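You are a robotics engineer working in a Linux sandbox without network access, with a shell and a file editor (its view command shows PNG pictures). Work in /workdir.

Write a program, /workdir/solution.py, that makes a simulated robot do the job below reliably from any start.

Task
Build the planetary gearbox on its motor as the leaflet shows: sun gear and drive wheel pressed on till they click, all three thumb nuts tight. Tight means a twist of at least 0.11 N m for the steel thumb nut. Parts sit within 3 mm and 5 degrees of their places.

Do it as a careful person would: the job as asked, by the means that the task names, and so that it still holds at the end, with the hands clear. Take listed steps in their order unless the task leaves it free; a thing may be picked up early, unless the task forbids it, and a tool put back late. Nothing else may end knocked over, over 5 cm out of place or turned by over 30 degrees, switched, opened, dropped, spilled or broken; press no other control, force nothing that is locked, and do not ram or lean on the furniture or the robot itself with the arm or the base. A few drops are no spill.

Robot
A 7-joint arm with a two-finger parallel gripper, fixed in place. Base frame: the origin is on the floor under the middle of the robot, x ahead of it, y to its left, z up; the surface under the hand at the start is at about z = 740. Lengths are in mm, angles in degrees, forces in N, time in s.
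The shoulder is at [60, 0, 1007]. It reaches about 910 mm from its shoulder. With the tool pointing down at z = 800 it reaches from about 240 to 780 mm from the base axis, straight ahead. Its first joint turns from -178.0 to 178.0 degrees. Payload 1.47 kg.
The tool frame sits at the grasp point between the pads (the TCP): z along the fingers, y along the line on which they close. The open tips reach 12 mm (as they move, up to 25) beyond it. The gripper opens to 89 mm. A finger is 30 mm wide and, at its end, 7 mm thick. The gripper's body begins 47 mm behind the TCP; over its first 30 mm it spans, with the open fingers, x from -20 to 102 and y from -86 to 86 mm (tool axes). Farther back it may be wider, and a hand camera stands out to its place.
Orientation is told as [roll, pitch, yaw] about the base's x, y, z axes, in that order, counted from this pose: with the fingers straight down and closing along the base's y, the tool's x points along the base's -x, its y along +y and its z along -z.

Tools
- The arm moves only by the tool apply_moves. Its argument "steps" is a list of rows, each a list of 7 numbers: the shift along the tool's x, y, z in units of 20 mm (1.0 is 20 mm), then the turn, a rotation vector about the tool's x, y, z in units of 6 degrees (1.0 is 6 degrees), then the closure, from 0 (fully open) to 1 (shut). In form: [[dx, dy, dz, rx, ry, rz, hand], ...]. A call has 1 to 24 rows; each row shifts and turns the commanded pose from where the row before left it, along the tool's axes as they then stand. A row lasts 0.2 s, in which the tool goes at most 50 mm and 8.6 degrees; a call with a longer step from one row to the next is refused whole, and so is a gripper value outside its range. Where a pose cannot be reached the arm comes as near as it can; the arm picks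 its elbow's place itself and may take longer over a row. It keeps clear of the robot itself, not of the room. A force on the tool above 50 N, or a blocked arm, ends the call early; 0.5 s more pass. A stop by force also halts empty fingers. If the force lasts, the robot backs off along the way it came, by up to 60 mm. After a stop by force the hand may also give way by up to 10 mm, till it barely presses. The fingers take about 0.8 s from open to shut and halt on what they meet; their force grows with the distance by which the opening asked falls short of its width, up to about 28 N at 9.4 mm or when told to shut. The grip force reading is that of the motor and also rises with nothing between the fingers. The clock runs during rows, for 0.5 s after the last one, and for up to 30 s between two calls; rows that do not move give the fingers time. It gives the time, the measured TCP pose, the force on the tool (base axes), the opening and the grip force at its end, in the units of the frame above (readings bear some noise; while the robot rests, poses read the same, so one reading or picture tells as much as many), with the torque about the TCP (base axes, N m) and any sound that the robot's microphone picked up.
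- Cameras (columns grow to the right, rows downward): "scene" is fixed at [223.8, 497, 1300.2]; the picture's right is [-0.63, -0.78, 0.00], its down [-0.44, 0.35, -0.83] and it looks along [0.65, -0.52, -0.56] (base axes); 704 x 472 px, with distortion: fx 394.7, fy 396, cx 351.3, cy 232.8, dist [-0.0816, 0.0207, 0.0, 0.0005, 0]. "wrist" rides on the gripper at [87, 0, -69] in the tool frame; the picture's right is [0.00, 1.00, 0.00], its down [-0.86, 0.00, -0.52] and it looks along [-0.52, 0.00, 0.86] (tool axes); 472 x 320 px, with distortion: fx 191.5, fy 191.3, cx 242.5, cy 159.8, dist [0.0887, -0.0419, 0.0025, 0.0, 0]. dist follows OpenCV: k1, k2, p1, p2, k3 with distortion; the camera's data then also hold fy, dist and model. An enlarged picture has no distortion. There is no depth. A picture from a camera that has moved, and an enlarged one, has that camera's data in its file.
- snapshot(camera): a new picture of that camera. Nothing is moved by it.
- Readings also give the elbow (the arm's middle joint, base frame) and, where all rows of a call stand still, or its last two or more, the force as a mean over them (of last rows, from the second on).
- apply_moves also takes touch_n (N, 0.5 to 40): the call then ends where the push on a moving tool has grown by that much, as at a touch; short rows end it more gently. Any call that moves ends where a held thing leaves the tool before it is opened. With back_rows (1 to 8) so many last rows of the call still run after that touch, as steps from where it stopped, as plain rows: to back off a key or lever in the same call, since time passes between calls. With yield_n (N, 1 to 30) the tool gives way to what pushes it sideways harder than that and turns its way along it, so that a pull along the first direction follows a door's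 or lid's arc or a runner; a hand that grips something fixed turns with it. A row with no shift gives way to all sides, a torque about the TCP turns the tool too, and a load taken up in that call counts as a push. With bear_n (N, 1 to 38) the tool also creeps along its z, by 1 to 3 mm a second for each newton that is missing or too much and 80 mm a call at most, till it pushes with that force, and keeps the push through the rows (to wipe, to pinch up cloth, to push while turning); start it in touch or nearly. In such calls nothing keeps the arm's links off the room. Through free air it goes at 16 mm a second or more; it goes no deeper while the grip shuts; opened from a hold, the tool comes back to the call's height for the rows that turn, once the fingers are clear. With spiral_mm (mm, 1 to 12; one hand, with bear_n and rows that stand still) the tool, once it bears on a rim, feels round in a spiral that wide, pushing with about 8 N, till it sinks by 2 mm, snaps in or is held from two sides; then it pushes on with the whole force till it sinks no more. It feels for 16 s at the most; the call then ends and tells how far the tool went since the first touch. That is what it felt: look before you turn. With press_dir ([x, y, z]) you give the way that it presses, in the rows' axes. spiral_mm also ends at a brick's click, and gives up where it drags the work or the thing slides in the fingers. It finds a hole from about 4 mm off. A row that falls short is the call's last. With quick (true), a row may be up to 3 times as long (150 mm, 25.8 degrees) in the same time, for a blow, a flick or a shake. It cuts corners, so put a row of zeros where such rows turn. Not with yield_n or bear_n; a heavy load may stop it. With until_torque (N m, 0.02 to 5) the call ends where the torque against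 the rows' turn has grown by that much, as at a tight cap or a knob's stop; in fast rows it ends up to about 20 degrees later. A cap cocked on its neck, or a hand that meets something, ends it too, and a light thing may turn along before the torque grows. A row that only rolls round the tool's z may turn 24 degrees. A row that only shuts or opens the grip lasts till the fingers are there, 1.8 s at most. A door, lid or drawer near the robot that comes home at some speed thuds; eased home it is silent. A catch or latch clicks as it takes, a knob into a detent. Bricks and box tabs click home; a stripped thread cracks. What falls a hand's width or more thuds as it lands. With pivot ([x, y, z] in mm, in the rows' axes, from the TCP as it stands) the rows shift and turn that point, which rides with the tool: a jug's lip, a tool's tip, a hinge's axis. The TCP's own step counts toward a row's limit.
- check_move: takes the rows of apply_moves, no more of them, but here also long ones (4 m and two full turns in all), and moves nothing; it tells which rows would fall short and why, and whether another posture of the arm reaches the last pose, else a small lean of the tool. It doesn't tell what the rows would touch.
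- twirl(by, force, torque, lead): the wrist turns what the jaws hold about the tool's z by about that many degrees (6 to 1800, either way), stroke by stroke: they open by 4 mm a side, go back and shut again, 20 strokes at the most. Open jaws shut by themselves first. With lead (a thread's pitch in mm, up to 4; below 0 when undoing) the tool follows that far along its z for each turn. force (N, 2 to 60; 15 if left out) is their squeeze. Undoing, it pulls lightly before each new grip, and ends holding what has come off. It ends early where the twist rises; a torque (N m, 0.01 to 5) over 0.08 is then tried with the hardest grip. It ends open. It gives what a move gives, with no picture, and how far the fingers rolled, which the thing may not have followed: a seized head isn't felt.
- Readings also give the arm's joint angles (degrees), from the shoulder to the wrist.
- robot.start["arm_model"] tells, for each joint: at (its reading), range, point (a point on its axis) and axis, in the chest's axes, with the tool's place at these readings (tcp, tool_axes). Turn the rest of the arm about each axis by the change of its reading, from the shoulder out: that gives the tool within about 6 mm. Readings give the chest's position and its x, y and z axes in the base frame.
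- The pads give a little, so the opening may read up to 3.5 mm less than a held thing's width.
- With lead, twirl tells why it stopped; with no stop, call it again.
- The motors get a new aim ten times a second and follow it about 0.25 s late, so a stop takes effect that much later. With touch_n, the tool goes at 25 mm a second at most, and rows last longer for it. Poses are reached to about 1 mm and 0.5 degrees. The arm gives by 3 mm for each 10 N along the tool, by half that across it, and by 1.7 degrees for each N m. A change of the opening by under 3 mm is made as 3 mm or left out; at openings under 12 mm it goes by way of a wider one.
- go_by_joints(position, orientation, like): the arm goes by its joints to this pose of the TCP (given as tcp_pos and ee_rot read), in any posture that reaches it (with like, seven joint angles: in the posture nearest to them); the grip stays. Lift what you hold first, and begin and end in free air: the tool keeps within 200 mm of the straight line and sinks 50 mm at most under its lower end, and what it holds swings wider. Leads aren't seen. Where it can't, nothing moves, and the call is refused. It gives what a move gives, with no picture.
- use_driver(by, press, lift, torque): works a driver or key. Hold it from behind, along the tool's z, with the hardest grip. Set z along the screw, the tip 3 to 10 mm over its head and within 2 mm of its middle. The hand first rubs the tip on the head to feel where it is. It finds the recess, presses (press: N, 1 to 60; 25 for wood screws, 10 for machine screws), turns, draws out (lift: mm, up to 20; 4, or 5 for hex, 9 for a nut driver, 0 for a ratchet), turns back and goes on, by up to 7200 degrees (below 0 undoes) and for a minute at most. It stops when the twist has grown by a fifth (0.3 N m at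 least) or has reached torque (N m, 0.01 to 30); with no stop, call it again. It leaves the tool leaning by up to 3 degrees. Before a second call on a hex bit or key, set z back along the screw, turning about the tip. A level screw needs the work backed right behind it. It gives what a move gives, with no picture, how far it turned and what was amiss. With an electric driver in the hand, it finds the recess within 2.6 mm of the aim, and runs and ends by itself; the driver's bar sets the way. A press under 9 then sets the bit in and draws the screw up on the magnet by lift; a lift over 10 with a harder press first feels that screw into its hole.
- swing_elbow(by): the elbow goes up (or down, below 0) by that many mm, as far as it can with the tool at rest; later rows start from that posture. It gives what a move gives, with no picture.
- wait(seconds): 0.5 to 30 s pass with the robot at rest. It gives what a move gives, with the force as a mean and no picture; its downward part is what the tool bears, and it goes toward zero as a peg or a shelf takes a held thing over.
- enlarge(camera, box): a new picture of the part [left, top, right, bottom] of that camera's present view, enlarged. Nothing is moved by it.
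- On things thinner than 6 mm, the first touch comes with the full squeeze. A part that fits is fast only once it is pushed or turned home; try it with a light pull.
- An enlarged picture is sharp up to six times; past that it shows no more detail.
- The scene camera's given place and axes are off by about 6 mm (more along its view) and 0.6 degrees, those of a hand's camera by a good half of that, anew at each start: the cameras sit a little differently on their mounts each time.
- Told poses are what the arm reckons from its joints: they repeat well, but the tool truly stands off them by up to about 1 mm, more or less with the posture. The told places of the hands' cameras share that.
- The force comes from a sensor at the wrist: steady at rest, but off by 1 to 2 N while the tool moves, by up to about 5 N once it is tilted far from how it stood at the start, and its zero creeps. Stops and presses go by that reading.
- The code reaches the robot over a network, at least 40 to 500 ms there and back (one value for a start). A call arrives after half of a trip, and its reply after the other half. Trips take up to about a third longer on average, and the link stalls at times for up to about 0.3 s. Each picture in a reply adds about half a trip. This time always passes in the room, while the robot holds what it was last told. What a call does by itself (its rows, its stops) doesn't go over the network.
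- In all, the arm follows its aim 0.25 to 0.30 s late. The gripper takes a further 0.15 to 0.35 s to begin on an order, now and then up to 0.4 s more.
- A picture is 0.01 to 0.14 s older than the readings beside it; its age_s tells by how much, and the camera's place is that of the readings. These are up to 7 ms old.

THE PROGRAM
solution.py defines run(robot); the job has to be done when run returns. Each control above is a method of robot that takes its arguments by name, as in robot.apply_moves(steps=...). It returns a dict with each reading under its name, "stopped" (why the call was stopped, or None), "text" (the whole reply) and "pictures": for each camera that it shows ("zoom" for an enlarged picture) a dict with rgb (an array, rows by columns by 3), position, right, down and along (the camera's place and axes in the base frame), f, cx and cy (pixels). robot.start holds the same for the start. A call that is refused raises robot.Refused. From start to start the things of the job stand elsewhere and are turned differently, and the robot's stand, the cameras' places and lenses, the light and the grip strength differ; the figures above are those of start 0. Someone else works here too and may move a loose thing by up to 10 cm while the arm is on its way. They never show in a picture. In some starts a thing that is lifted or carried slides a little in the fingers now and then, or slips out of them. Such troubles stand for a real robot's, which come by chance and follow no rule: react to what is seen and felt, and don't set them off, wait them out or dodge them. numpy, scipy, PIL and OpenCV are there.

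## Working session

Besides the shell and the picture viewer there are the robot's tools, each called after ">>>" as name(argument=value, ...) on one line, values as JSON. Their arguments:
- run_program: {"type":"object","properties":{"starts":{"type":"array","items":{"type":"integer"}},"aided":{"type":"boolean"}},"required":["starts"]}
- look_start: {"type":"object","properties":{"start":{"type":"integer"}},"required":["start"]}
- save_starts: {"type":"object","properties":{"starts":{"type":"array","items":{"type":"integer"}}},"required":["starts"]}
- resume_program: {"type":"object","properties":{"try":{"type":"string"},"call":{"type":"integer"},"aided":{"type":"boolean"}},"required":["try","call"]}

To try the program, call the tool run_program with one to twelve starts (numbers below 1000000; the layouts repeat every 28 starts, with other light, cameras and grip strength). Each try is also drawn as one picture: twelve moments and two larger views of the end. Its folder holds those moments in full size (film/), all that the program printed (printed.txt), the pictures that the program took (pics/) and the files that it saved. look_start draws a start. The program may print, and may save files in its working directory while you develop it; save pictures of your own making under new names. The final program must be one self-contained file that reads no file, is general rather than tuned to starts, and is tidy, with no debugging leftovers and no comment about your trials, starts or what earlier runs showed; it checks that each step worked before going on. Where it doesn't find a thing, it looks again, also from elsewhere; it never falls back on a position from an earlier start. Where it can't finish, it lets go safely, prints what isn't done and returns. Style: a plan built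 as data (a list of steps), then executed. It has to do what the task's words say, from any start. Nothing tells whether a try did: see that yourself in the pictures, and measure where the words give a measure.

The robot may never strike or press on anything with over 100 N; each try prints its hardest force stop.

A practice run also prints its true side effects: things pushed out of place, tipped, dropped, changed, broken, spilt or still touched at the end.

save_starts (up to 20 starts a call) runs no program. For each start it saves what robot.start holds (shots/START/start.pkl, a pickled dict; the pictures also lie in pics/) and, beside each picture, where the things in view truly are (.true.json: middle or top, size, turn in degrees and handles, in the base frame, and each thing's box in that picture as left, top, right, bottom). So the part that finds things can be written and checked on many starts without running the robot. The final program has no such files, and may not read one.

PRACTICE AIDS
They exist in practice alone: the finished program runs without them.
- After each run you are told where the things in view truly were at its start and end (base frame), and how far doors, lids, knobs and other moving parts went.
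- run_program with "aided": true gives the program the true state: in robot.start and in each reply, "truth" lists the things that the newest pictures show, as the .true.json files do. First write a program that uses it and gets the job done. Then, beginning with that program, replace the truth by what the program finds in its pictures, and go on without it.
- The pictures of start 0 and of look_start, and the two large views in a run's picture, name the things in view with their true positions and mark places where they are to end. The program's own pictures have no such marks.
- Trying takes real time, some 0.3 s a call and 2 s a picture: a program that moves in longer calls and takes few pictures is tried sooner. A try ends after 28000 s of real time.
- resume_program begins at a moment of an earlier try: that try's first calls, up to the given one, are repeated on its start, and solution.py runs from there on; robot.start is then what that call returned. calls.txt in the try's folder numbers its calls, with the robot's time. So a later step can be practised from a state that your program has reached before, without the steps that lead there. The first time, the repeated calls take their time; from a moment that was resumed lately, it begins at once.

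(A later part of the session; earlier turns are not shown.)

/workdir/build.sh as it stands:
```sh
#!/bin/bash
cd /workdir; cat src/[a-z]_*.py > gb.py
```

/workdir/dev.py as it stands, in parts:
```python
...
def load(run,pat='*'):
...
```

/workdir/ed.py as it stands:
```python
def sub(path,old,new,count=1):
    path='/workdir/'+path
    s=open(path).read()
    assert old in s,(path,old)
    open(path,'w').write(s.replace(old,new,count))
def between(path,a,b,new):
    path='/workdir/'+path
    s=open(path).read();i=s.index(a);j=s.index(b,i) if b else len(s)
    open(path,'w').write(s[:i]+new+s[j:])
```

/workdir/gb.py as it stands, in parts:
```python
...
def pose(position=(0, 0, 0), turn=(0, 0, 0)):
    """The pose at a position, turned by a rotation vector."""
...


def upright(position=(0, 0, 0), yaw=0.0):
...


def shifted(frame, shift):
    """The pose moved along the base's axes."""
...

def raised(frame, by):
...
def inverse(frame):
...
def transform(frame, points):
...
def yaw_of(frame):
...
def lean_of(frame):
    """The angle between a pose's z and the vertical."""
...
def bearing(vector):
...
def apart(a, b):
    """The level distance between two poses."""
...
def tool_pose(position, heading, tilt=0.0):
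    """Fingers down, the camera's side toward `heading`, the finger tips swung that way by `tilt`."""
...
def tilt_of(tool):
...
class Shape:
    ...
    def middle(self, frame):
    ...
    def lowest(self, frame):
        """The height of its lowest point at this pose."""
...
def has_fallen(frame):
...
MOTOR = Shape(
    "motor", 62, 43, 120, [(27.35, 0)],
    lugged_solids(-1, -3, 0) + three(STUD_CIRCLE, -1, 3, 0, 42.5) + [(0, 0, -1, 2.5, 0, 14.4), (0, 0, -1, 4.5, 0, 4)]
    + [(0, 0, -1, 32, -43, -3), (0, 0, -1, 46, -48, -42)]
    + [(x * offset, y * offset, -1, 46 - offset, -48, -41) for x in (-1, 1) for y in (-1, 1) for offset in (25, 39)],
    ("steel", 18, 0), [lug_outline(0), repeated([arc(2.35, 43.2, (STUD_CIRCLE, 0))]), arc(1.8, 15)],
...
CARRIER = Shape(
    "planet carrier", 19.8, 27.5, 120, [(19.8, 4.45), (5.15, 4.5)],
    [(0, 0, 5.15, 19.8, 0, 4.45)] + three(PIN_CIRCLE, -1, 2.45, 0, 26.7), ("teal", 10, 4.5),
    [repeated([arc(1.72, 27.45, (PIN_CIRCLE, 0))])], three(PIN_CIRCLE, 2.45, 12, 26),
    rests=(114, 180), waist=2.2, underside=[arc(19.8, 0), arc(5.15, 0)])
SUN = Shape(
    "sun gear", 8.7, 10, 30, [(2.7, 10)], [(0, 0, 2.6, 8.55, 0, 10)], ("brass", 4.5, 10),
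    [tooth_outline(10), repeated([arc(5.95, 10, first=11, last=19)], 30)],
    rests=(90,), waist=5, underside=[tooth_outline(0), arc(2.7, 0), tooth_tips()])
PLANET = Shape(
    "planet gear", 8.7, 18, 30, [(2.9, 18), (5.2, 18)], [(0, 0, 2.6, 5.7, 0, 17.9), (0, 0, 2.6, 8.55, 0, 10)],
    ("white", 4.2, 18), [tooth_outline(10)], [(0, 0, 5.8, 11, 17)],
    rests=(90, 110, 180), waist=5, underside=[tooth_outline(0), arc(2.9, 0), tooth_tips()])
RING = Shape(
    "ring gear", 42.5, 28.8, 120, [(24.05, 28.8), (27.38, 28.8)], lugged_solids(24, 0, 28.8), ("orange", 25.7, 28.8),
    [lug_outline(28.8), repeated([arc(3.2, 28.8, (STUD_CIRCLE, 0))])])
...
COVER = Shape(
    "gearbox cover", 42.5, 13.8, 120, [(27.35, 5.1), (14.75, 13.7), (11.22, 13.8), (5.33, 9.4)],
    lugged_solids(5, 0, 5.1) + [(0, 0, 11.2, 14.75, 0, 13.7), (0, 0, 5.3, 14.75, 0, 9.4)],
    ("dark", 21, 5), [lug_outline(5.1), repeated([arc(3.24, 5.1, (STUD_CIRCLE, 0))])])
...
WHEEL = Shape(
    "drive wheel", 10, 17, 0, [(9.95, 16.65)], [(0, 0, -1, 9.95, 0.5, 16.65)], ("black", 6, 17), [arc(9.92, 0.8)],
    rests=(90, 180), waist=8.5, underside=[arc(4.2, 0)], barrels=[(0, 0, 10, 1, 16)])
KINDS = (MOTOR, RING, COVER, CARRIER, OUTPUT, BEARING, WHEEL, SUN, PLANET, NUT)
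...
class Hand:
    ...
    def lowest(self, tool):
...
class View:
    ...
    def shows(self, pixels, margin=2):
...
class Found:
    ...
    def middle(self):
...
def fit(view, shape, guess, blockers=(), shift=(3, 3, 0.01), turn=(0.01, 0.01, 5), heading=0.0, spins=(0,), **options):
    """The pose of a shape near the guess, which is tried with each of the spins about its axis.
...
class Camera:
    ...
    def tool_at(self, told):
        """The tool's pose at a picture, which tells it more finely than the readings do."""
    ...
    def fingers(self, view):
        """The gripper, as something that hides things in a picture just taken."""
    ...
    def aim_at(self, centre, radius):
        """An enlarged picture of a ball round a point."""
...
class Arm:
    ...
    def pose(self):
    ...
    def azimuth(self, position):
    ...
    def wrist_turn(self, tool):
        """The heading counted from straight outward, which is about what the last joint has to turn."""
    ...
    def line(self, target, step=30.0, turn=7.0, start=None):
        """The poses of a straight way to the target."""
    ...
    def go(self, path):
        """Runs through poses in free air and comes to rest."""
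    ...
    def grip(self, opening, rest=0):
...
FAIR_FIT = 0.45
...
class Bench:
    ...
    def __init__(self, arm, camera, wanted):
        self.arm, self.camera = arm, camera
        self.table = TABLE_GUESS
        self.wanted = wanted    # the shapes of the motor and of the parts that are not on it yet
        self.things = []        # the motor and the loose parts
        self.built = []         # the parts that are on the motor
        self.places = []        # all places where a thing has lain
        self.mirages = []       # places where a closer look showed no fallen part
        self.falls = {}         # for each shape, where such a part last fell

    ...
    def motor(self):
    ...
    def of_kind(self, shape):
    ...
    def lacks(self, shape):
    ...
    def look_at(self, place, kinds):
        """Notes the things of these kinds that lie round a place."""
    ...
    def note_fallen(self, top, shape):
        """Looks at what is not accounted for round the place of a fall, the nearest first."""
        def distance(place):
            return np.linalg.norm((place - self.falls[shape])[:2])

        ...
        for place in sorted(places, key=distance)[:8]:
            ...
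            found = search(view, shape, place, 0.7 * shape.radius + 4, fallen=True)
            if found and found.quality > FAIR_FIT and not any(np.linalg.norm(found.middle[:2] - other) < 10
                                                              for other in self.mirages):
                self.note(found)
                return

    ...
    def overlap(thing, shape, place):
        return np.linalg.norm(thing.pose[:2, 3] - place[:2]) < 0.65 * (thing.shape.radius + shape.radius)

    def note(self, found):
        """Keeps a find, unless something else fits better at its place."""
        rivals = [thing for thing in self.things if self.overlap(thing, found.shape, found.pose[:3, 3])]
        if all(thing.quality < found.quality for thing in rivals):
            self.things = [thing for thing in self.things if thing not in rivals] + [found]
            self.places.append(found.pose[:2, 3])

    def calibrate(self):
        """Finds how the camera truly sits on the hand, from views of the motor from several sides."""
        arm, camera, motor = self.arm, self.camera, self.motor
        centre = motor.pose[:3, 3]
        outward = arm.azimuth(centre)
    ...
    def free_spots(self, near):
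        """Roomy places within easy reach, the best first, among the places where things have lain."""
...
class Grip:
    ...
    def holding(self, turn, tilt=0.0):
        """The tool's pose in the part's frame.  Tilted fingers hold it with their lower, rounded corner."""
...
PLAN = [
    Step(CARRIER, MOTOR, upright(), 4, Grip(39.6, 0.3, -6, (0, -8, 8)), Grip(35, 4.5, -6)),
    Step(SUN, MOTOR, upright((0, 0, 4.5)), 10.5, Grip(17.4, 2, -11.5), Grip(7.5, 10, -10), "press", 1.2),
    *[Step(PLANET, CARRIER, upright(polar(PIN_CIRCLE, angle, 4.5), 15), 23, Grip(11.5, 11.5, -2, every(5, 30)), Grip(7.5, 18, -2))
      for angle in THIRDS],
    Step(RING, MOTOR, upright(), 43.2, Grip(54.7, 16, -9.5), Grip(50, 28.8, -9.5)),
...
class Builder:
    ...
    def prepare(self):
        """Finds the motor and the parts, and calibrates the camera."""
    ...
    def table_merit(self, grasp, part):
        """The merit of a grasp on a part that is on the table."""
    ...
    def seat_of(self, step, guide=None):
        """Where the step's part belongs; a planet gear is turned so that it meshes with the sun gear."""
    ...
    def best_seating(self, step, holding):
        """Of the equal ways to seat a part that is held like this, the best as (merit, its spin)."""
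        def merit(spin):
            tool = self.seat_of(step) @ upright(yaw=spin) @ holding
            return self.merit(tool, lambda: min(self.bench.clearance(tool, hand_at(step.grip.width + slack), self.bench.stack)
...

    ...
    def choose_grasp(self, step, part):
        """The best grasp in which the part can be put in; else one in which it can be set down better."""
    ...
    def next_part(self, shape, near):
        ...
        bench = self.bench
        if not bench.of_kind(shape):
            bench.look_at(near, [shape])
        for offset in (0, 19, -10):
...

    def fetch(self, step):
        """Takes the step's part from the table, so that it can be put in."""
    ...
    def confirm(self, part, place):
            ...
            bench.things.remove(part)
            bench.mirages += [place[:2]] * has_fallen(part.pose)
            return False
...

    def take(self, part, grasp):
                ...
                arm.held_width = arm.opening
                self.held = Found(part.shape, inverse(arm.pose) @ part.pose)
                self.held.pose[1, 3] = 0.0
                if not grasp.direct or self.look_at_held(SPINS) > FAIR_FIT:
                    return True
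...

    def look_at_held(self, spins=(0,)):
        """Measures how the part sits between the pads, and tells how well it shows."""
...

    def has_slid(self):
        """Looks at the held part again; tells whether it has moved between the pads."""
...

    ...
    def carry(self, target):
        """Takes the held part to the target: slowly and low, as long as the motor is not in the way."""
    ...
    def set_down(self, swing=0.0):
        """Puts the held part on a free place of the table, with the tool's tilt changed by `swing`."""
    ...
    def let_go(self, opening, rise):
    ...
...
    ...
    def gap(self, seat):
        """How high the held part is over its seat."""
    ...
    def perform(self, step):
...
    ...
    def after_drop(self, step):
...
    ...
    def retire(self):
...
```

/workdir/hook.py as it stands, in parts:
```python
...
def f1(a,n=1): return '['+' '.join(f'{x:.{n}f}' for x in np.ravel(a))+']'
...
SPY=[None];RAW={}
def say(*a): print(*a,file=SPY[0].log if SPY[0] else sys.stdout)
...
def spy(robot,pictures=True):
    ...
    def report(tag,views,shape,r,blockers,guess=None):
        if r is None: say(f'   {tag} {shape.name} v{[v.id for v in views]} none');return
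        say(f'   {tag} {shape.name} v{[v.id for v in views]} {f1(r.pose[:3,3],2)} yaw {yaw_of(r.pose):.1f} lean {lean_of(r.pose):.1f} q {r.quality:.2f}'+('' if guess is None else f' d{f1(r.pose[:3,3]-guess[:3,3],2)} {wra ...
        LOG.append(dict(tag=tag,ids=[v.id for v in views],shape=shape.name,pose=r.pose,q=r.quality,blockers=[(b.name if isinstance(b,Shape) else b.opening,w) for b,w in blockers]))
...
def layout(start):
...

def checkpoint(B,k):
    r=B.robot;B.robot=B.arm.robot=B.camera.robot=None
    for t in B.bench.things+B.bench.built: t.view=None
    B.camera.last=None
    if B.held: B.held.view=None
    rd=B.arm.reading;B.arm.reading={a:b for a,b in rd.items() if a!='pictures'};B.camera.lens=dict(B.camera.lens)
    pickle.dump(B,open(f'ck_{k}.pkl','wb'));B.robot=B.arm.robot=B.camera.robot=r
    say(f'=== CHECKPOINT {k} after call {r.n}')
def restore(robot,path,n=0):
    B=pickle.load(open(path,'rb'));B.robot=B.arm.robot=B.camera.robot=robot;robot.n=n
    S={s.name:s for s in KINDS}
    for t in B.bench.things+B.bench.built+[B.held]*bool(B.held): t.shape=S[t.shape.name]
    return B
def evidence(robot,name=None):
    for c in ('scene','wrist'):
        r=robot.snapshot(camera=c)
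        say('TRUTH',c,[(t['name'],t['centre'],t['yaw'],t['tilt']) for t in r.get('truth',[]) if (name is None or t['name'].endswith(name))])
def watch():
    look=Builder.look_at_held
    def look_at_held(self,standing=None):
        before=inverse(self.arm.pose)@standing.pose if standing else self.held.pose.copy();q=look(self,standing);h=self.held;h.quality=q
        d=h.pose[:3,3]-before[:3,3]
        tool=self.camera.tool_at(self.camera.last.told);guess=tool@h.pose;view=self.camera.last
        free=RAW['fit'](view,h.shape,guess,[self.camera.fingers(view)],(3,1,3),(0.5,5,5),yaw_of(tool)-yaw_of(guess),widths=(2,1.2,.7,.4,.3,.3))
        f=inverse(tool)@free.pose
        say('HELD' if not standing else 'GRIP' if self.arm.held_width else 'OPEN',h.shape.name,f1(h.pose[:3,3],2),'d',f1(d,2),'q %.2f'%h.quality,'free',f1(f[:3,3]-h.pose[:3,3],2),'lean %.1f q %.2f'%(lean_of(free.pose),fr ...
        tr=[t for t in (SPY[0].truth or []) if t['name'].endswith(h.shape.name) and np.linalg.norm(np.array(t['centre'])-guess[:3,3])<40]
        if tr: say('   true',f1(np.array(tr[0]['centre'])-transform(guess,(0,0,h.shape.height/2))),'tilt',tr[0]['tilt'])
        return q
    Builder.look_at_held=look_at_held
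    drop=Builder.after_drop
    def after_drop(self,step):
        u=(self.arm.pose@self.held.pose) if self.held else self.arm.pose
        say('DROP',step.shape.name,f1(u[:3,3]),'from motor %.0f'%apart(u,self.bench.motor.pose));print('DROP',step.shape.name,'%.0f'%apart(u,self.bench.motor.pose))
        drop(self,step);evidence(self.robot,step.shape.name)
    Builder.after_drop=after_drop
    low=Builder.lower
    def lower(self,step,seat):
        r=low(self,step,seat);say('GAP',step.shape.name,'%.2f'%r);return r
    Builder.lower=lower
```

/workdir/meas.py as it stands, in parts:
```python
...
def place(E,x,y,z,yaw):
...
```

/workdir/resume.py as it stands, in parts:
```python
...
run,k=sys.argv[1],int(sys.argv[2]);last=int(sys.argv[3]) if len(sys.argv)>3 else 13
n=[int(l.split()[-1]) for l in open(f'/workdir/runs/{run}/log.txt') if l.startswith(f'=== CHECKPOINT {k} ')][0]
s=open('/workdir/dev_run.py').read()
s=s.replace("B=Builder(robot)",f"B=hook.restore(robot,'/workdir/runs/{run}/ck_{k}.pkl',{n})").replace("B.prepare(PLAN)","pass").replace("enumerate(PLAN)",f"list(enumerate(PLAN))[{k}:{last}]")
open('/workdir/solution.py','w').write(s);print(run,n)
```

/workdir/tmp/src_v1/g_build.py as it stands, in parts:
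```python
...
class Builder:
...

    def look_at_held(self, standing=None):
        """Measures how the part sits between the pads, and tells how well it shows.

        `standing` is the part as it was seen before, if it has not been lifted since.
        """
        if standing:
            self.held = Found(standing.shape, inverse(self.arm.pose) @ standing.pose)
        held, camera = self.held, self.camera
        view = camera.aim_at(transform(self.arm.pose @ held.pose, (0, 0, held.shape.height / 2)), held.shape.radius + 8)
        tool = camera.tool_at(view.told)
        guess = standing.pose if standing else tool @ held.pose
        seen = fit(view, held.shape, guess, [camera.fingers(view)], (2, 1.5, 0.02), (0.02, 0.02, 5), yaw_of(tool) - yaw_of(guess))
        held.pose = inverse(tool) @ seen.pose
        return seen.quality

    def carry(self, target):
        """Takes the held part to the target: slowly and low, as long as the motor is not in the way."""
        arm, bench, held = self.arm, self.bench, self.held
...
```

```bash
            parts = [Found(shape, shape.laid(tool @ self.held.pose, spot)) for tool in tools]
            merit, part = max(((self.table_merit(grasp, part), part) for part in parts), key=lambda option: option[0])
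            options.append((0.3 * rank - merit, rank, part))
        for _, _, part in sorted(options)[:3]:
            tool = part.pose @ grasp.holding
            tool = raised(tool, bench.table - self.lowest(tool))
            self.carry(raised(tool, CARRY_HEIGHT))
            arm.follow(arm.line(raised(tool, 10), step=5) + arm.line(raised(tool, -5), step=1.2, start=raised(tool, 10)), touch_n=3)
            if arm.pose[2, 3] < tool[2, 3] + 10:
                break
        self.let_go(grasp.width + APPROACH_SLACK, PICK_HOVER)
        if lean_of(part.pose) < 45:
            part.pose = shape.laid(upright(yaw=yaw_of(part.pose)), (*part.middle[:2], bench.table))
        bench.things.append(part)

    def let_go(self, opening, rise):
        self.arm.grip(opening, rest=1)
        self.held = None
        self.arm.follow(self.arm.line(raised(self.arm.aim, rise), step=12), rest=1)
        self.arm.aim = self.arm.pose

    # ---------------------------------------------------------------------------------------- putting in

    def measure(self, thing, **options):
        """Where the motor or a part on it shows now."""
        camera = self.camera
        view = camera.aim_at(thing.middle, min(thing.shape.radius + 8, 54))
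        blockers = [camera.fingers(view)] + [(other.shape, other.pose) for other in self.bench.stack if other is not thing]
        if self.held:
            blockers.append((self.held.shape, camera.tool_at(view.told) @ self.held.pose))
        spins = SPINS if thing.shape in (CARRIER, SUN, PLANET) else (0,)
        return fit(view, thing.shape, thing.pose, blockers, spins=spins, **options)

    def follow_gears(self):
        """Notes how the carrier and the sun gear have turned on the motor."""
        bench = self.bench
        for shape, riders in ((CARRIER, (CARRIER, PLANET)), (SUN, (SUN,))):
            gear = bench.in_stack(shape)
            seen = self.measure(gear)
            if seen.quality > GOOD_FIT:
                turn = gear.pose @ upright(yaw=yaw_of(seen.pose) - yaw_of(gear.pose)) @ inverse(gear.pose)
                for thing in bench.built:
                    thing.pose = turn @ thing.pose if thing.shape in riders else thing.pose

    def put_in(self, step, wary):
        """Takes the held part to its seat and slides it on; gives the seat, or None if it has to be gripped anew."""
        arm, bench = self.arm, self.bench
        spin = upright(yaw=self.best_seating(step, inverse(self.held.pose))[1])
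        seat = self.seat_of(step) @ spin
        hover = max(step.entry + SEAT_HOVER, bench.stack_top + 10 - seat[2, 3])
        self.carry(raised(seat, hover) @ inverse(self.held.pose))
        for _ in range(3):
            if self.has_slid() and wary:
                break
            guide = self.measure(bench.in_stack(step.guide))
            arm.aim = self.camera.tool_at(guide.view.told)
            if guide.quality > FAIR_FIT:
                seat = self.seat_of(step, guide) @ spin
            arm.go(arm.line(raised(seat, step.entry + 6) @ inverse(self.held.pose), step=10))
            if self.slide_on(step, seat):
                return seat
            arm.go(arm.line(raised(arm.aim, hover - self.gap(seat)), step=10))
        self.set_down()
        return None

    def gap(self, seat):
        """How high the held part is over its seat."""
        return (self.arm.pose @ self.held.pose)[2, 3] - seat[2, 3]

    def lower(self, step, seat):
        """Lowers the held part till it touches; gives the gap that is left."""
        self.arm.follow(self.arm.line(raised(self.arm.aim, step.stop - 3 - self.gap(seat)), step=1.5), touch_n=5)
        return self.gap(seat)

    def slide_on(self, step, seat):
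        """Lowers the held part, and feels round where it is held up; tells whether it is on."""
        deep = step.stop + SEAT_TOLERANCE
        for _ in range(3):
            gap = self.lower(step, seat)
            if gap < deep:
                break
            self.arm.follow([], rest=6, bear_n=8, spiral_mm=2.5)
            if not deep < self.gap(seat) < gap - 1.5:
                break
        return self.gap(seat) < max(deep, step.entry - 5)

    # ---------------------------------------------------------------------------------------- taking home

    def push(self, step, seat, force=0.0):
        """Touches the part's top with the finger tips and pushes on it; gives its height over the seat."""
        arm = self.arm
        tool = seat @ step.push.holding(yaw_of(arm.aim) - yaw_of(seat))
        arm.grip(step.push.width)
        arm.go(arm.line(raised(tool, min(step.entry, 12) + 5), step=10))
        touched = arm.follow(arm.line(raised(tool, -4), step=1.5), touch_n=4)
        if touched and force:
            arm.follow([], rest=12, bear_n=force)
        height = arm.pose[2, 3] - tool[2, 3]
        arm.follow(arm.line(raised(arm.aim, 0.7 * force + 8), step=8))
        arm.go(arm.line(seat @ raised(step.grip.holding(yaw_of(tool) - yaw_of(seat)), PICK_HOVER)))
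        return height

    def shows_home(self, step, seat):
        self.arm.grip(60)
        seen = self.measure(Found(step.shape, seat), shift=(0.3, 0.3, 3), widths=(2, 1.2, 0.7, 0.4, 0.3, 0.3))
        return seen.quality > GOOD_FIT and abs(seen.pose[2, 3] - seat[2, 3]) < SEAT_TOLERANCE

    def settle(self, step, seat):
        """Lets go of a part that slides home, and helps it down if need be; tells whether it is home."""
        down = self.gap(seat) < SEAT_TOLERANCE and not step.stop
        self.let_go(step.grip.width + RELEASE_SLACK, PICK_HOVER)
        if down and self.shows_home(step, seat):
            return True
        height = self.push(step, seat, SETTLE_FORCE)
        if height > SEAT_TOLERANCE:
            self.take_back(step, raised(seat, height))
        elif height < -2 * SEAT_TOLERANCE:
            raise Dropped
        return height <= SEAT_TOLERANCE

    def take_back(self, step, where):
        """Grips a part that sticks over its seat, and draws it off."""
        arm = self.arm
        grasp = Grasp(step.grip.width, step.grip.holding(yaw_of(arm.aim) - yaw_of(where)), True)
        arm.grip(grasp.width + RELEASE_SLACK)
        if not self.take(Found(step.shape, where), grasp):
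            raise Trouble(f"the {step.shape.name} sticks over its seat")
        arm.go(arm.line(raised(arm.aim, step.entry + SEAT_HOVER), step=6))

    def press(self, step, seat):
        """Lets go of the part and presses it on till it clicks."""
        arm = self.arm
        self.let_go(step.grip.width + RELEASE_SLACK, step.shape.height + 5)
        for force in PRESS_FORCES:
            height = self.push(step, seat, force)
            if arm.clicked and height < SEAT_TOLERANCE + 1:
                return True
        if height > step.stop + SEAT_TOLERANCE:
            self.take_back(step, raised(seat, height))
            return False
        raise Trouble(f"the {step.shape.name} did not click")

    def screw(self, step, seat):
        """Turns the held nut down its stud, stroke by stroke, till it takes the twist."""
        arm, opening = self.arm, step.grip.width + RELEASE_SLACK
        gap, twists, down, tight = self.gap(seat), list(TWISTS), False, False
        self.held, arm.held_width = None, 0.0
        for _ in range(18):
            if not down:
                bearing_on, by = raised(arm.aim, -0.8), arm.wrist_turn(arm.aim) + STROKE_LIMIT
                down = bool(arm.follow([arm.aim, bearing_on] + arm.roll(by, 23.5, bearing_on), until_torque=0.07))
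                gap = max(0.0, gap - THREAD_PITCH * by / 360)
            elif arm.follow(arm.roll(72, 3), until_torque=twists.pop(0)):
                arm.follow(arm.roll(6, 2))
                tight = True
                break
            elif not twists:
                break
            else:
                down = False
            arm.grip(opening)
            back = arm.roll(arm.wrist_turn(arm.aim) - STROKE_LIMIT * (not down), 23.5)
            arm.follow(back + [raised(seat, gap) @ step.grip.holding(yaw_of(back[-1]) - yaw_of(seat))])
            arm.grip(0)
        self.let_go(opening, PICK_HOVER)
        if not tight or not (self.shows_home(step, seat) or abs(self.push(step, seat)) < SEAT_TOLERANCE + 1):
            raise Trouble(f"the {step.shape.name} is not tight on its seat")
        return True

    # ------------------------------------------------------------------------------------------ the steps

    def perform(self, step):
        """Does one step of the plan, and tries again after a slip."""
        bench = self.bench
        if step.shape is PLANET:
            self.follow_gears()
        for attempt in range(8):
            try:
                if not self.held:
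                    self.fetch(step)
                self.arm.clicked = False
                seat = self.put_in(step, wary=attempt < 4)
                if seat is not None and getattr(self, step.finish)(step, seat):
                    bench.built.append(Found(step.shape, seat))
                    bench.wanted.remove(step.shape)
                    return
            except Dropped:
                self.after_drop(step)
        raise Trouble(f"the {step.shape.name} would not go in")

    def after_drop(self, step):
        """Looks for the part that fell."""
        arm, bench = self.arm, self.bench
        place = bench.falls[step.shape] = arm.pose[:3, 3]
        self.let_go(step.grip.width + RELEASE_SLACK, PICK_HOVER)
        bench.look_at(place, [step.shape])
        bench.survey([step.shape], arm.azimuth(place))

    def retire(self):
        """Sets down what is held and takes the hand clear."""
        arm, bench = self.arm, self.bench
        if self.held:
            with suppress(Dropped):
                arm.follow(arm.line(raised(arm.aim, max(0.0, bench.stack_top + 10 - self.lowest(arm.aim))), step=6))
                self.set_down()
        if arm.closure > 0 and arm.reading["grasp_force"] > 5:
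            self.let_go(arm.opening + RELEASE_SLACK, PICK_HOVER)
        bench.travel(bench.stations(arm.azimuth(arm.aim[:3, 3]))[0])
        arm.grip(FULL_OPENING)


def run(robot):
    builder = Builder(robot, PLAN)
    done = 0
    try:
        builder.prepare()
        for step in PLAN:
            builder.perform(step)
            done += 1
        print("The gearbox is built.")
    except (Trouble, robot.Refused) as trouble:
        print(f"Stopped: {trouble}.  Not done:", ", ".join(step.shape.name for step in PLAN[done:]))
    try:
        builder.retire()
    except (Trouble, robot.Refused) as trouble:
        print(f"The hand could not be taken clear: {trouble}.")
E
python3 - <<'E'
import sys;sys.path.insert(0,'/workdir')
from ed import *
sub('src/a_head.py','from dataclasses','from contextlib import suppress\nfrom dataclasses')
sub('src/a_head.py','from itertools import takewhile','from itertools import chain, product, takewhile')
sub('src/g_build.py','SEAT_TOLERANCE = 1.5\n','SPINS = (0, -5, 5, -10, 10)                     # by which a part may have turned since it was seen\nSEAT_TOLERANCE = 1.5\n')
E
./build.sh; python3 -c "import gb"
```

```text
(no output)
```

```bash
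cd /workdir; python3 - <<'E'
from ed import *
p='src/g_build.py'
sub(p,'''                self.held = Found(part.shape, inverse(arm.pose) @ part.pose)
                self.held.pose[1, 3] = 0.0
                if not grasp.direct or self.look_at_held(SPINS) > FAIR_FIT:''','''                self.held = Found(part.shape, inverse(arm.pose) @ part.pose)
                if not grasp.direct or self.look_at_held(part) > FAIR_FIT:''')
between(p,'    def look_at_held(','    def has_slid','''    def look_at_held(self, standing=None):
        """Measures how the part sits between the pads, and tells how well it shows.

        `standing` is the part as it was seen before the pads centred it, if it has not been lifted since.
        """
        shape, camera = self.held.shape, self.camera
        view = camera.aim_at(shape.middle(self.arm.pose @ self.held.pose), shape.radius + 8)
        tool = camera.tool_at(view.told)
        guess, spins = tool @ self.held.pose, (0,)
        if standing:
            guess = shifted(standing.pose, -transform(inverse(tool), standing.middle)[1] * tool[:3, 1])
            spins = SPINS if shape.period else spins
        seen = fit(view, shape, guess, [camera.fingers(view)], (2, 1, 0.02), (0.02, 0.02, 5), yaw_of(tool), spins)
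        self.held = replace(seen, pose=inverse(tool) @ seen.pose)
        return seen.quality

''')
sub(p,'min(step.entry, 12) + 5','step.entry + 3')
sub(p,'''        if not bench.of_kind(shape):
            bench.look_at(near, [shape])''','''        if bench.lacks(shape):
            bench.look_at(near, [shape])''')
sub(p,"bench.mirages += [place[:2]] * has_fallen(part.pose)","bench.mirages.append(place[:2])")
sub(p,'''            arm.go(arm.line(raised(arm.aim, hover - self.gap(seat)), step=10))
''','''            arm.go(arm.line(raised(arm.aim, hover - self.gap(seat)), step=10))
            if step.shape is PLANET:
                self.follow_gears()
''')
p='src/e_bench.py'
sub(p,'''            if found and found.quality > FAIR_FIT and not any(np.linalg.norm(found.middle[:2] - other) < 10
                                                              for other in self.mirages):
                self.note(found)
                return''','''            if found and found.quality > FAIR_FIT and self.note(found):
                return''')
between(p,'    def note(self','    def calibrate','''    def note(self, found):
        """Keeps a find, unless something else fits better there or closer looks showed nothing; tells whether."""
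        rivals = [thing for thing in self.things if self.overlap(thing, found.shape, found.middle)]
        if (any(thing.quality >= found.quality for thing in rivals)
                or sum(np.linalg.norm(found.middle[:2] - place) < 10 for place in self.mirages) > 1):
            return False
        self.things = [thing for thing in self.things if thing not in rivals] + [found]
        self.places.append(found.middle[:2])
        return True

''')
sub(p,'return np.linalg.norm(thing.pose[:2, 3] - place[:2])','return np.linalg.norm(thing.middle[:2] - place[:2])')
sub(p,'places where a closer look showed no fallen part','places where a closer look showed nothing')
# hook
between('hook.py','def checkpoint(B,k)',None,'''def checkpoint(B,k):
    r=B.arm.robot;B.arm.robot=B.camera.robot=None
    for t in B.bench.things+B.bench.built: t.view=None
    last=getattr(B.camera,'last',None);B.camera.last=None
    if B.held: B.held.view=None
    rd=B.arm.reading;B.arm.reading={a:b for a,b in rd.items() if a!='pictures'};B.camera.lens=dict(B.camera.lens)
    pickle.dump(B,open(f'ck_{k}.pkl','wb'));B.arm.robot=B.camera.robot=r
    say(f'=== CHECKPOINT {k} after call {r.n}')
def restore(robot,path,n=0):
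    B=pickle.load(open(path,'rb'));B.arm.robot=B.camera.robot=robot;robot.n=n
    S={s.name:s for s in KINDS};b=B.bench
    for t in b.things+b.built+[B.held]*bool(B.held): t.shape=S[t.shape.name]
    b.wanted=[MOTOR]+[st.shape for st in PLAN[len(b.built):]]
    b.falls={S[s.name]:p for s,p in getattr(b,'falls',{}).items()};b.mirages=getattr(b,'mirages',[])
    return B
def evidence(robot,name=None,cams=('scene','wrist')):
    for c in cams:
        r=robot.snapshot(camera=c)
        say('TRUTH',c,[(t['name'],t['centre'],t['yaw'],t['tilt']) for t in r.get('truth',[]) if (name is None or t['name'].endswith(name))])
def truth_near(shape,mid):
    tr=[t for t in (SPY[0].truth or []) if t['name'].endswith(shape.name) and np.linalg.norm(np.array(t['centre'])-mid)<40]
    return min(tr,key=lambda t:np.linalg.norm(np.array(t['centre'])-mid),default=None)
def wrapm(cls,name,after=None,before=None):
    f=getattr(cls,name)
    def g(self,*a,**k):
        if before: before(self,*a,**k)
        r=f(self,*a,**k)
        if after: after(self,r,*a,**k)
        return r
    setattr(cls,name,g)
def both(*a): say(*a);print(*a)
def watch():
    def held(self,q,standing=None):
        h=self.held;mid=h.shape.middle(self.arm.pose@h.pose);t=truth_near(h.shape,mid)
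        say('GRIP' if standing else 'HELD',h.shape.name,f1(h.pose[:3,3],2),'q %.2f'%q,*(('true',f1(np.array(t['centre'])-mid),'tilt',t['tilt']) if t else ()))
    wrapm(Builder,'look_at_held',held)
    def drop(self,step):
        u=self.arm.pose;both('DROP',step.shape.name,'from motor %.0f z %.0f'%(apart(u,self.bench.motor.pose),u[2,3]-740));evidence(self.arm.robot,step.shape.name,('scene',))
    wrapm(Builder,'after_drop',before=drop)
    wrapm(Builder,'lower',lambda s,r,step,seat:say('GAP',step.shape.name,'%.2f'%r))
    wrapm(Builder,'push',lambda s,r,step,seat,force=0:say('PUSH',step.shape.name,force,'%.2f'%r,s.arm.clicked))
    wrapm(Builder,'has_slid',lambda s,r:r and both('SLID',s.held.shape.name))
    wrapm(Builder,'take_back',before=lambda s,step,w:both('TAKEBACK',step.shape.name))
    wrapm(Builder,'shows_home',lambda s,r,step,seat:say('SHOWS',step.shape.name,r))
    wrapm(Builder,'take',lambda s,r,part,g:r or both('MISSED',part.shape.name))
    def conf(s,r,part,place):
        t=truth_near(part.shape,part.middle)
        say('CONFIRM',part.shape.name,r,part in s.bench.things,f1(part.middle),'lean %.0f to %.0f'%(lean_of(part.pose),bearing(part.pose[:2,2])),*(('true',t['centre'],t['tilt'],t['yaw']) if t else ()))
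    wrapm(Builder,'confirm',conf)
    wrapm(Builder,'choose_grasp',lambda s,g,step,part:say('GRASP',part.shape.name,g.direct,'tilt %.0f swing %.0f wrist %.0f'%(tilt_of(part.pose@g.holding),g.swing,s.arm.wrist_turn(part.pose@g.holding))))
    def down(s,r,swing=0):
        if swing: both('TURNED',s.bench.things[-1].shape.name,'%.0f'%swing)
    wrapm(Builder,'set_down',down)
''')
sub('hook.py',"lean {lean_of(r.pose):.1f} q {r.quality:.2f}'","lean {lean_of(r.pose):.0f} q {r.quality:.2f} s {r.support:.0f}'")
E
cat > dev_run.py <<'E'
import sys; sys.path.insert(0,'/workdir')
import gb,hook,traceback
from gb import *
from hook import say,f1
def run(robot):
    robot=hook.spy(robot);hook.watch()
    B=Builder(robot,PLAN);arm=B.arm;b=B.bench;cam=B.camera
    try:
        B.prepare()
        for t in b.things: say('THING',t.shape.name,f1(t.pose[:3,3]),'%.2f'%t.quality)
        for k,st in enumerate(PLAN):
            hook.checkpoint(B,k);say('STEP',k,st.shape.name)
            B.perform(st)
        hook.checkpoint(B,13);B.retire()
        print('done')
    except Exception as e:
        print('TROUBLE',repr(e)[:100]);say(traceback.format_exc());hook.evidence(robot)
E
sed -i 's/B=Builder(robot)"/B=Builder(robot,PLAN)"/; s/B.prepare(PLAN)/B.prepare()/' resume.py
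cat > t8.py <<'E'
# offline feasibility of grasps over all layouts
import pickle,time,sys
from hook import *
NAMES={s.name:s for s in KINDS};NAMES['filament drive wheel']=WHEEL
class R: pass
rng=np.random.default_rng(0)
MOT={0:(597,101),11:(697,47),20:(695,-50),17:(646,102),16:(596,0),3:(695,-50),7:(647,50),26:(596,0),4:(596,150),1:(596,100),15:(149,-546)}
for s in MOT:
    r=R();r.start=pickle.load(open(f'shots/{s}/start.pkl','rb'))
    B=Builder(r,PLAN);b=B.bench
    b.things=[Found(MOTOR,upright((*MOT[s],787.8),-90 if s==15 else 0))]
    for t in layout(s):
        if t['name'] in NAMES: b.things.append(Found(NAMES[t['name']],upright((*t['centre'][:2],740),rng.uniform(0,360) if NAMES[t['name']].period else 0)))
    b.places=[t.pose[:2,3] for t in b.things];out=[];t0=time.time()
    for st in PLAN:
        if b.of_kind(st.shape):
            p=b.of_kind(st.shape)[0]
            try:
                g=B.choose_grasp(st,p)
                m=B.best_seating(st,g.holding)[0] if g.direct else max(B.best_seating(st,st.grip.holding(t))[0] for t in st.grip.turns[:6])
                out.append(f"{st.shape.name[:2]}:{'' if g.direct else 'R%d '%tilt_of(g.holding)}{B.table_merit(g,p):.0f}/{m:.1f}")
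            except Trouble as e: out.append(f'{st.shape.name} FAIL r{np.hypot(p.pose[0,3]-60,p.pose[1,3]):.0f}')
            b.things.remove(p)
        b.built.append(Found(st.shape,B.seat_of(st)@upright(yaw=rng.uniform(-7,7)*(st.shape in (CARRIER,SUN)))))
    print(s,'%.1fs'%(time.time()-t0),'|'.join(out))
E
./build.sh; python3 t8.py
```

```text
0 2.3s pl:6/1.2|su:5/1.4|pl:6/2.1|pl:6/1.9|pl:6/0.8|ri:6/6.0|ou:6/6.0|ge:6/3.6|ou:6/-103.7|st:6/5.4|st:6/5.3|st:6/5.4|dr:R12 6/6.0
11 1.3s pl:6/1.2|su:6/1.1|pl:6/0.3|pl:R19 6/2.0|pl:6/1.1|ri:R19 6/6.0|ou:6/6.0|ge:6/3.5|ou:R12 6/-103.7|st:6/5.4|st:6/5.3|st:R47 6/5.4|dr:6/6.0
20 1.2s pl:6/1.2|su:R28 6/-99.4|pl:R12 6/3.4|pl:R28 6/1.8|pl:6/0.8|ri:R35 6/6.0|ou:R12 6/6.0|ge:6/3.8|ou:6/-103.7|st:6/5.4|st:R12 6/5.4|st:6/5.3|dr:6/6.0
17 1.1s pl:6/1.2|su:R11 6/-99.8|pl:6/1.5|pl:6/1.3|pl:6/0.4|ri:6/6.0|ou:R20 6/6.0|ge:6/3.3|ou:6/-103.7|st:6/5.4|st:R34 6/5.3|st:6/5.4|dr:6/6.0
16 1.0s pl:6/1.2|su:6/-100.0|pl:6/3.3|pl:6/0.3|pl:6/0.1|ri:6/6.0|ou:R11 6/6.0|ge:6/3.4|ou:R28 6/-103.7|st:6/5.4|st:6/5.3|st:6/5.3|dr:6/6.0
3 1.0s pl:6/1.2|su:6/-99.2|pl:6/2.3|pl:6/0.9|ri:6/6.0|ou:R12 6/6.0|ge:R19 6/4.4|ou:6/-103.7|st:6/5.4|st:R19 6/5.4|st:6/5.3|dr:6/6.0
7 1.1s pl:6/1.2|su:R19 6/1.4|pl:R19 6/3.4|pl:6/2.3|pl:6/2.1|ri:6/6.0|ou:6/5.9|ge:R11 6/4.4|ou:6/-103.7|st:R12 6/5.4|st:6/5.3|st:6/5.4|dr:6/6.0
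26 0.9s pl:5/1.2|su:6/-99.2|pl:6/1.8|pl:6/1.4|pl:6/1.7|ri:6/6.0|ou:6/6.0|ge:6/3.8|ou:6/-103.7|st:6/5.4|st:6/5.3|st:6/5.3|dr:6/6.0
4 1.0s pl:R12 6/1.2|su:6/-99.5|pl:6/2.4|pl:6/1.1|pl:6/0.2|ri:6/6.0|ou:6/6.0|ge:6/4.5|ou:6/-103.7|st:6/5.4|st:6/5.2|st:6/5.4|dr:6/6.0
1 0.9s pl:6/1.2|su:6/-100.1|pl:6/1.6|pl:6/2.0|pl:6/0.8|ri:6/6.0|ou:6/5.7|ge:6/4.0|ou:6/-103.7|st:6/5.4|st:6/5.3|st:6/5.4|dr:6/6.0
15 1.1s pl:6/1.2|su:R19 6/1.5|pl:6/1.7|pl:6/0.2|pl:6/0.2|ri:6/6.0|ou:6/6.0|ge:6/4.0|ou:6/-103.7|st:6/5.4|st:6/5.3|st:R12 5/5.4|dr:6/6.0
```

```bash
cd /workdir; python3 - <<'E'
from ed import *
sub('src/g_build.py','tool = self.seat_of(step) @ upright(yaw=spin) @ holding','tool = self.seat_of(step) @ upright((0, 0, step.stop + 0.5), spin) @ holding')
E
./build.sh
cat > dev_topple.py <<'E'
import sys; sys.path.insert(0,'/workdir')
import gb,hook,traceback
from gb import *
from hook import say,f1,both
TESTS=@TESTS@
def run(robot):
    robot=hook.spy(robot);hook.watch()
    @BUILD@
    arm=B.arm;b=B.bench;cam=B.camera
    b.built=[Found(CARRIER,B.seat_of(PLAN[0])),Found(SUN,B.seat_of(PLAN[1]))]
    b.built+=[Found(RING,B.seat_of(PLAN[5]))];b.built+=[Found(COVER,B.seat_of(PLAN[7]))]
    for n,(k,tilt,h) in enumerate(TESTS):
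        st=PLAN[k]
        try:
            say('TEST',n,st.shape.name)
            for attempt in range(3):
                try: B.fetch(st);break
                except Dropped: B.after_drop(st)
            spot=b.free_spots(arm.pose[:3,3])[0]
            tool=tool_pose(spot,arm.azimuth(spot)+(n%3-1)*50,tilt);tool=raised(tool,b.table+h-B.lowest(tool))
            try: B.carry(tool)
            except Dropped: pass
            arm.grip(st.grip.width+8,rest=4)
            c0=robot.n
            B.after_drop(st)
            t=[t for t in robot.truth if t['name'].endswith(st.shape.name)]
            others=[p for p in b.of_kind(st.shape)]
            p=min(others,key=lambda p:np.linalg.norm(p.middle-spot),default=None)
            both('FOUND',p and (f1(p.middle,0),'lean %.0f q %.2f'%(lean_of(p.pose),p.quality)),'true',min(((np.linalg.norm(np.array(x['centre'])-spot),x['centre'],x['tilt']) for x in t),default=[0])[1:])
            if p: p.quality+=1
            for attempt in range(3):
                try: B.fetch(st);break
                except Dropped: B.after_drop(st)
            both('HELD AGAIN after',robot.n-c0,'calls')
            try: B.set_down()
            except Dropped: B.after_drop(st)
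        except Exception as e:
            both('TROUBLE',repr(e)[:100]);say(traceback.format_exc());hook.evidence(robot,st.shape.name)
            if B.held: B.let_go(60,60)
E
cat > topple.py <<'E'
import sys
tests=sys.argv[1]
s=open('/workdir/dev_topple.py').read().replace('@TESTS@',tests)
if len(sys.argv)>2:
    run=sys.argv[2];n=[int(l.split()[-1]) for l in open(f'/workdir/runs/{run}/log.txt') if l.startswith('=== CHECKPOINT 0 ')][0]
    s=s.replace('@BUILD@',f"B=hook.restore(robot,'/workdir/runs/{run}/ck_0.pkl',{n})");print(run,n)
else: s=s.replace('@BUILD@',"B=Builder(robot,PLAN);B.prepare();hook.checkpoint(B,0)")
open('/workdir/solution.py','w').write(s)
E
python3 topple.py "[(9,60,8),(9,45,35),(2,60,15),(12,60,10)]" 016_start153
```

```text
016_start153 60
```

>>> resume_program(try="016_start153", call=60, aided=true)

```text
start 153: the program ran to its end; ended at 477 s after 231 calls; force stops 0; side effects: none; picture: runs/017_start153/film.png
truly, at the start (base frame, mm): planet carrier middle [710.0, 188.0, 754.0], turned -152.0 degrees; planet gear middle [634.0, 325.0, 749.0], turned -127.0 degrees; planet gear middle [509.0, 141.0, 749.0], turned 81.0 degrees; planet gear middle [560.0, 145.0, 749.0], turned 142.0 degrees; ring gear middle [549.0, -58.0, 754.0], turned -144.0 degrees; output carrier middle [511.0, -191.0, 758.0], turned -147.0 degrees; gearbox cover middle [735.0, -84.0, 747.0], turned 169.0 degrees; output bearing middle [603.0, -212.0, 743.0], turned 6.0 degrees; sun gear middle [802.0, 188.0, 745.0], turned -110.0 degrees; steel thumb nut middle [597.0, 52.0, 748.0], turned 60.0 degrees; steel thumb nut middle [570.0, 192.0, 748.0], turned 71.0 degrees; steel thumb nut middle [736.0, 32.0, 748.0], turned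 -153.0 degrees; filament drive wheel middle [662.0, -21.0, 749.0], turned 108.0 degrees
truly, at the end (base frame, mm): planet carrier middle [710.0, 188.0, 754.0], turned -152.0 degrees; planet gear middle [634.0, 325.0, 749.0], turned -127.0 degrees; planet gear middle [604.0, 274.0, 748.0], turned 135.0 degrees; planet gear middle [586.0, 266.0, 749.0], turned 131.0 degrees; ring gear middle [550.0, -58.0, 755.0], turned -143.0 degrees; output carrier middle [511.0, -191.0, 758.0], turned -147.0 degrees; gearbox cover middle [735.0, -84.0, 747.0], turned 169.0 degrees; output bearing middle [603.0, -212.0, 743.0], turned 6.0 degrees; sun gear middle [802.0, 188.0, 745.0], turned -110.0 degrees; steel thumb nut middle [633.0, -131.0, 748.0], turned 33.0 degrees; steel thumb nut middle [570.0, 192.0, 748.0], turned 71.0 degrees; steel thumb nut middle [736.0, 32.0, 748.0], turned -153.0 degrees; filament drive wheel middle [639.0, -63.0, 749.0], turned 62.0 degrees; shaft coupler middle [692.0, -335.0, 752.0], turned 90.0 degrees; motor strap middle [607.0, -355.0, 744.0], turned -95.0 degrees; jog knob middle [762.0, -345.0, 748.0], turned 90.0 degrees
DROP steel thumb nut from motor 233 z 34
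FOUND ('[628 -149 748]', 'lean 70 q 0.66') true ([629.0, -148.0, 748.0], 70)
TURNED steel thumb nut 70
HELD AGAIN after 35 calls
DROP steel thumb nut from motor 234 z 64
FOUND ('[633 -132 748]', 'lean 90 q 0.56') true ([632.0, -136.0, 748.0], 70)
TURNED steel thumb nut -70
HELD AGAIN after 50 calls
DROP planet gear from motor 168 z 44
FOUND ('[611 306 749]', 'lean 110 q 0.69') true ([612.0, 307.0, 748.0], 110)
TURNED planet gear 73
HELD AGAIN after 77 calls
DROP drive wheel from motor 163 z 35
FOUND ('[657 -85 749]', 'lean 0 q 0.84') true ([658.0, -84.0, 749.0], 0)
HELD AGAIN after 19 calls
```

```bash
cd /workdir; grep -v "^#\|TRUTH" runs/017_start153/log.txt | cut -c1-150 | grep -v "GRIP\|  fit" | head -90
```

```text
TEST 0 steel thumb nut
GRASP steel thumb nut True tilt 0 swing 0 wrist -155
   search steel thumb nut v[63] [596.19 51.94 740.22] yaw -0.0 lean 0 q 0.90 s 68
CONFIRM steel thumb nut True True [596.2 51.9 748.4] lean 0 to -111 true [597.0, 52.0, 748.0] 0 60.0
DROP steel thumb nut from motor 233 z 34
   search steel thumb nut v[83] [724.39 -112.67 740.79] yaw -0.0 lean 0 q 0.25 s -43
   search steel thumb nut v[84] [705.97 -57.60 738.14] yaw 0.0 lean 0 q 0.33 s -28
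   search steel thumb nut v[85] [680.31 49.37 740.03] yaw 0.0 lean 0 q 0.17 s -57
   search steel thumb nut v[86] [611.51 49.62 739.99] yaw 0.0 lean 0 q 0.18 s -55
   search steel thumb nut v[87] [610.94 131.79 740.33] yaw 0.0 lean 0 q 0.18 s -54
   search steel thumb nut v[88] [631.53 -155.67 745.39] yaw 115.0 lean 70 q 0.66 s 44
FOUND ('[628 -149 748]', 'lean 70 q 0.66') true ([629.0, -148.0, 748.0], 70)
GRASP steel thumb nut False tilt -22 swing 70 wrist 129
   search steel thumb nut v[91] [632.52 -155.30 745.39] yaw 116.0 lean 70 q 0.78 s 64
CONFIRM steel thumb nut True True [629.2 -148.4 748.2] lean 70 to 116 true [629.0, -148.0, 748.0] 70 179.0
TURNED steel thumb nut 70
GRASP steel thumb nut True tilt 0 swing 0 wrist -0
   search steel thumb nut v[102] [621.77 -135.18 740.22] yaw 0.0 lean 0 q 0.85 s 60
CONFIRM steel thumb nut True True [621.8 -135.2 748.4] lean 0 to 159 true [622.0, -135.0, 748.0] 0 20.0
HELD AGAIN after 35 calls
TEST 1 steel thumb nut
GRASP steel thumb nut True tilt 0 swing 0 wrist 0
   search steel thumb nut v[111] [620.19 -133.22 740.22] yaw 0.0 lean 0 q 0.93 s 74
CONFIRM steel thumb nut True True [620.2 -133.2 748.4] lean 0 to 160 true [620.0, -133.0, 748.0] 0 20.0
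DROP steel thumb nut from motor 234 z 64
   search steel thumb nut v[128] [723.25 -111.83 740.00] yaw 0.0 lean 0 q 0.34 s -28
   search steel thumb nut v[129] [705.69 -59.43 741.28] yaw -0.0 lean 0 q 0.32 s -31
   search steel thumb nut v[130] [680.06 49.55 739.72] yaw 0.0 lean 0 q 0.20 s -51
   search steel thumb nut v[131] [610.55 49.39 740.07] yaw -0.0 lean 0 q 0.19 s -52
   search steel thumb nut v[132] [613.82 127.46 739.65] yaw 0.0 lean 0 q 0.42 s -14
   search steel thumb nut v[133] [634.09 -123.66 748.47] yaw -99.7 lean 90 q 0.56 s 17
FOUND ('[633 -132 748]', 'lean 90 q 0.56') true ([632.0, -136.0, 748.0], 70)
GRASP steel thumb nut False tilt 62 swing -84 wrist 95
   search steel thumb nut v[137] [639.40 -138.82 745.39] yaw 169.7 lean 70 q 0.58 s 22
CONFIRM steel thumb nut False True [631.9 -137.4 748.2] lean 70 to 170 true [632.0, -136.0, 748.0] 70 48.0
GRASP steel thumb nut False tilt 50 swing -70 wrist 3
   search steel thumb nut v[139] [638.73 -137.96 745.39] yaw 169.4 lean 70 q 0.64 s 39
CONFIRM steel thumb nut True True [631.2 -136.6 748.2] lean 70 to 169 true [632.0, -136.0, 748.0] 70 48.0
TURNED steel thumb nut -70
GRASP steel thumb nut True tilt 0 swing 0 wrist -0
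   search steel thumb nut v[150] [646.15 -142.81 748.47] yaw 72.0 lean 90 q 0.00 s -125
CONFIRM steel thumb nut False False [632.7 -131.7 748.4] lean 0 to 0
   search steel thumb nut v[158] [552.85 -138.95 737.17] yaw 0.0 lean 0 q 0.89 s 67
   search steel thumb nut v[159] [706.53 -57.84 738.55] yaw 0.0 lean 0 q 0.31 s -33
   search steel thumb nut v[160] [725.58 -112.60 738.96] yaw 0.0 lean 0 q 0.27 s -40
   search steel thumb nut v[161] [680.41 49.54 740.01] yaw -0.0 lean 0 q 0.18 s -54
   search steel thumb nut v[162] [612.01 49.80 739.79] yaw 0.0 lean 0 q 0.20 s -51
GRASP steel thumb nut True tilt 0 swing 0 wrist 1
   search steel thumb nut v[164] [554.72 -138.88 740.22] yaw -0.0 lean 0 q 0.84 s 59
CONFIRM steel thumb nut True True [554.7 -138.9 748.4] lean 0 to 122 true [555.0, -139.0, 748.0] 0 30.0
HELD AGAIN after 50 calls
TEST 2 planet gear
GRASP planet gear True tilt 0 swing 0 wrist 18
   search planet gear v[173] [508.64 140.54 740.22] yaw 20.9 lean 0 q 0.94 s 141
CONFIRM planet gear True True [508.6 140.5 749.2] lean 0 to -144 true [509.0, 141.0, 749.0] 0 81.0
DROP planet gear from motor 168 z 44
   search planet gear v[192] [568.99 192.62 740.34] yaw 29.7 lean 0 q 0.24 s -90
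   search planet gear v[193] [733.28 33.94 740.18] yaw 29.9 lean 0 q 0.31 s -63
   search planet gear v[194] [571.63 261.58 758.12] yaw 157.0 lean 180 q 0.00 s -202
   search planet gear v[195] [602.94 296.39 751.70] yaw 52.8 lean 110 q 0.16 s -162
   search planet gear v[196] [600.13 235.94 758.12] yaw 13.0 lean 180 q 0.00 s -201
   search planet gear v[197] [609.04 297.89 751.70] yaw -140.3 lean 110 q 0.69 s 84
FOUND ('[611 306 749]', 'lean 110 q 0.69') true ([612.0, 307.0, 748.0], 110)
GRASP planet gear False tilt -11 swing 73 wrist 49
   search planet gear v[199] [609.53 298.91 751.70] yaw -142.4 lean 110 q 0.75 s 103
CONFIRM planet gear True True [611.6 307.1 748.6] lean 110 to 76 true [612.0, 307.0, 748.0] 110 -173.0
TURNED planet gear 73
GRASP planet gear True tilt 0 swing 0 wrist 3
   search planet gear v[209] [593.82 268.01 751.70] yaw 170.6 lean 110 q 0.62 s 52
CONFIRM planet gear False True [601.2 272.1 748.6] lean 110 to 29 true [601.0, 272.0, 748.0] 111 133.0
GRASP planet gear False tilt -11 swing 73 wrist 2
   search planet gear v[211] [605.85 269.68 751.70] yaw -115.2 lean 110 q 0.42 s -45
CONFIRM planet gear False False [601.2 272.1 748.6] lean 110 to 29 true [601.0, 272.0, 748.0] 111 133.0
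   search planet gear v[219] [568.90 192.63 739.06] yaw 22.5 lean 0 q 0.28 s -75
   search planet gear v[220] [592.67 267.49 751.70] yaw 169.2 lean 110 q 0.60 s 49
GRASP planet gear False tilt -11 swing 73 wrist 1
   search planet gear v[222] [597.56 275.52 748.77] yaw 29.4 lean 90 q 0.42 s -38
CONFIRM planet gear False False [600.2 271.4 748.6] lean 110 to 27 true [601.0, 272.0, 748.0] 111 133.0
   search planet gear v[230] [569.25 192.55 740.12] yaw 28.5 lean 0 q 0.22 s -95
   search planet gear v[231] [592.94 267.44 751.70] yaw 169.3 lean 110 q 0.61 s 54
   search planet gear v[232] [592.91 267.54 751.70] yaw 168.8 lean 110 q 0.63 s 59
   search planet gear v[233] [599.14 276.19 748.77] yaw -149.1 lean 90 q 0.47 s -18
GRASP planet gear False tilt 62 swing -84 wrist -88
   search planet gear v[235] [571.87 264.92 751.70] yaw 173.4 lean 110 q 0.12 s -14
CONFIRM planet gear False False [594.5 283.9 748.8] lean 90 to 121 true [601.0, 272.0, 748.0] 111 133.0
   search planet gear v[243] [569.51 192.40 740.80] yaw 27.8 lean 0 q 0.29 s -70
   search planet gear v[244] [592.61 267.58 751.70] yaw 169.4 lean 110 q 0.63 s 63
   search planet gear v[245] [592.52 267.81 751.70] yaw 167.8 lean 110 q 0.58 s 38
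   search planet gear v[246] [599.06 276.20 748.77] yaw -145.8 lean 90 q 0.27 s -131
   search planet gear v[247] [612.18 315.40 758.12] yaw 20.9 lean 180 q 0.00 s -196
```

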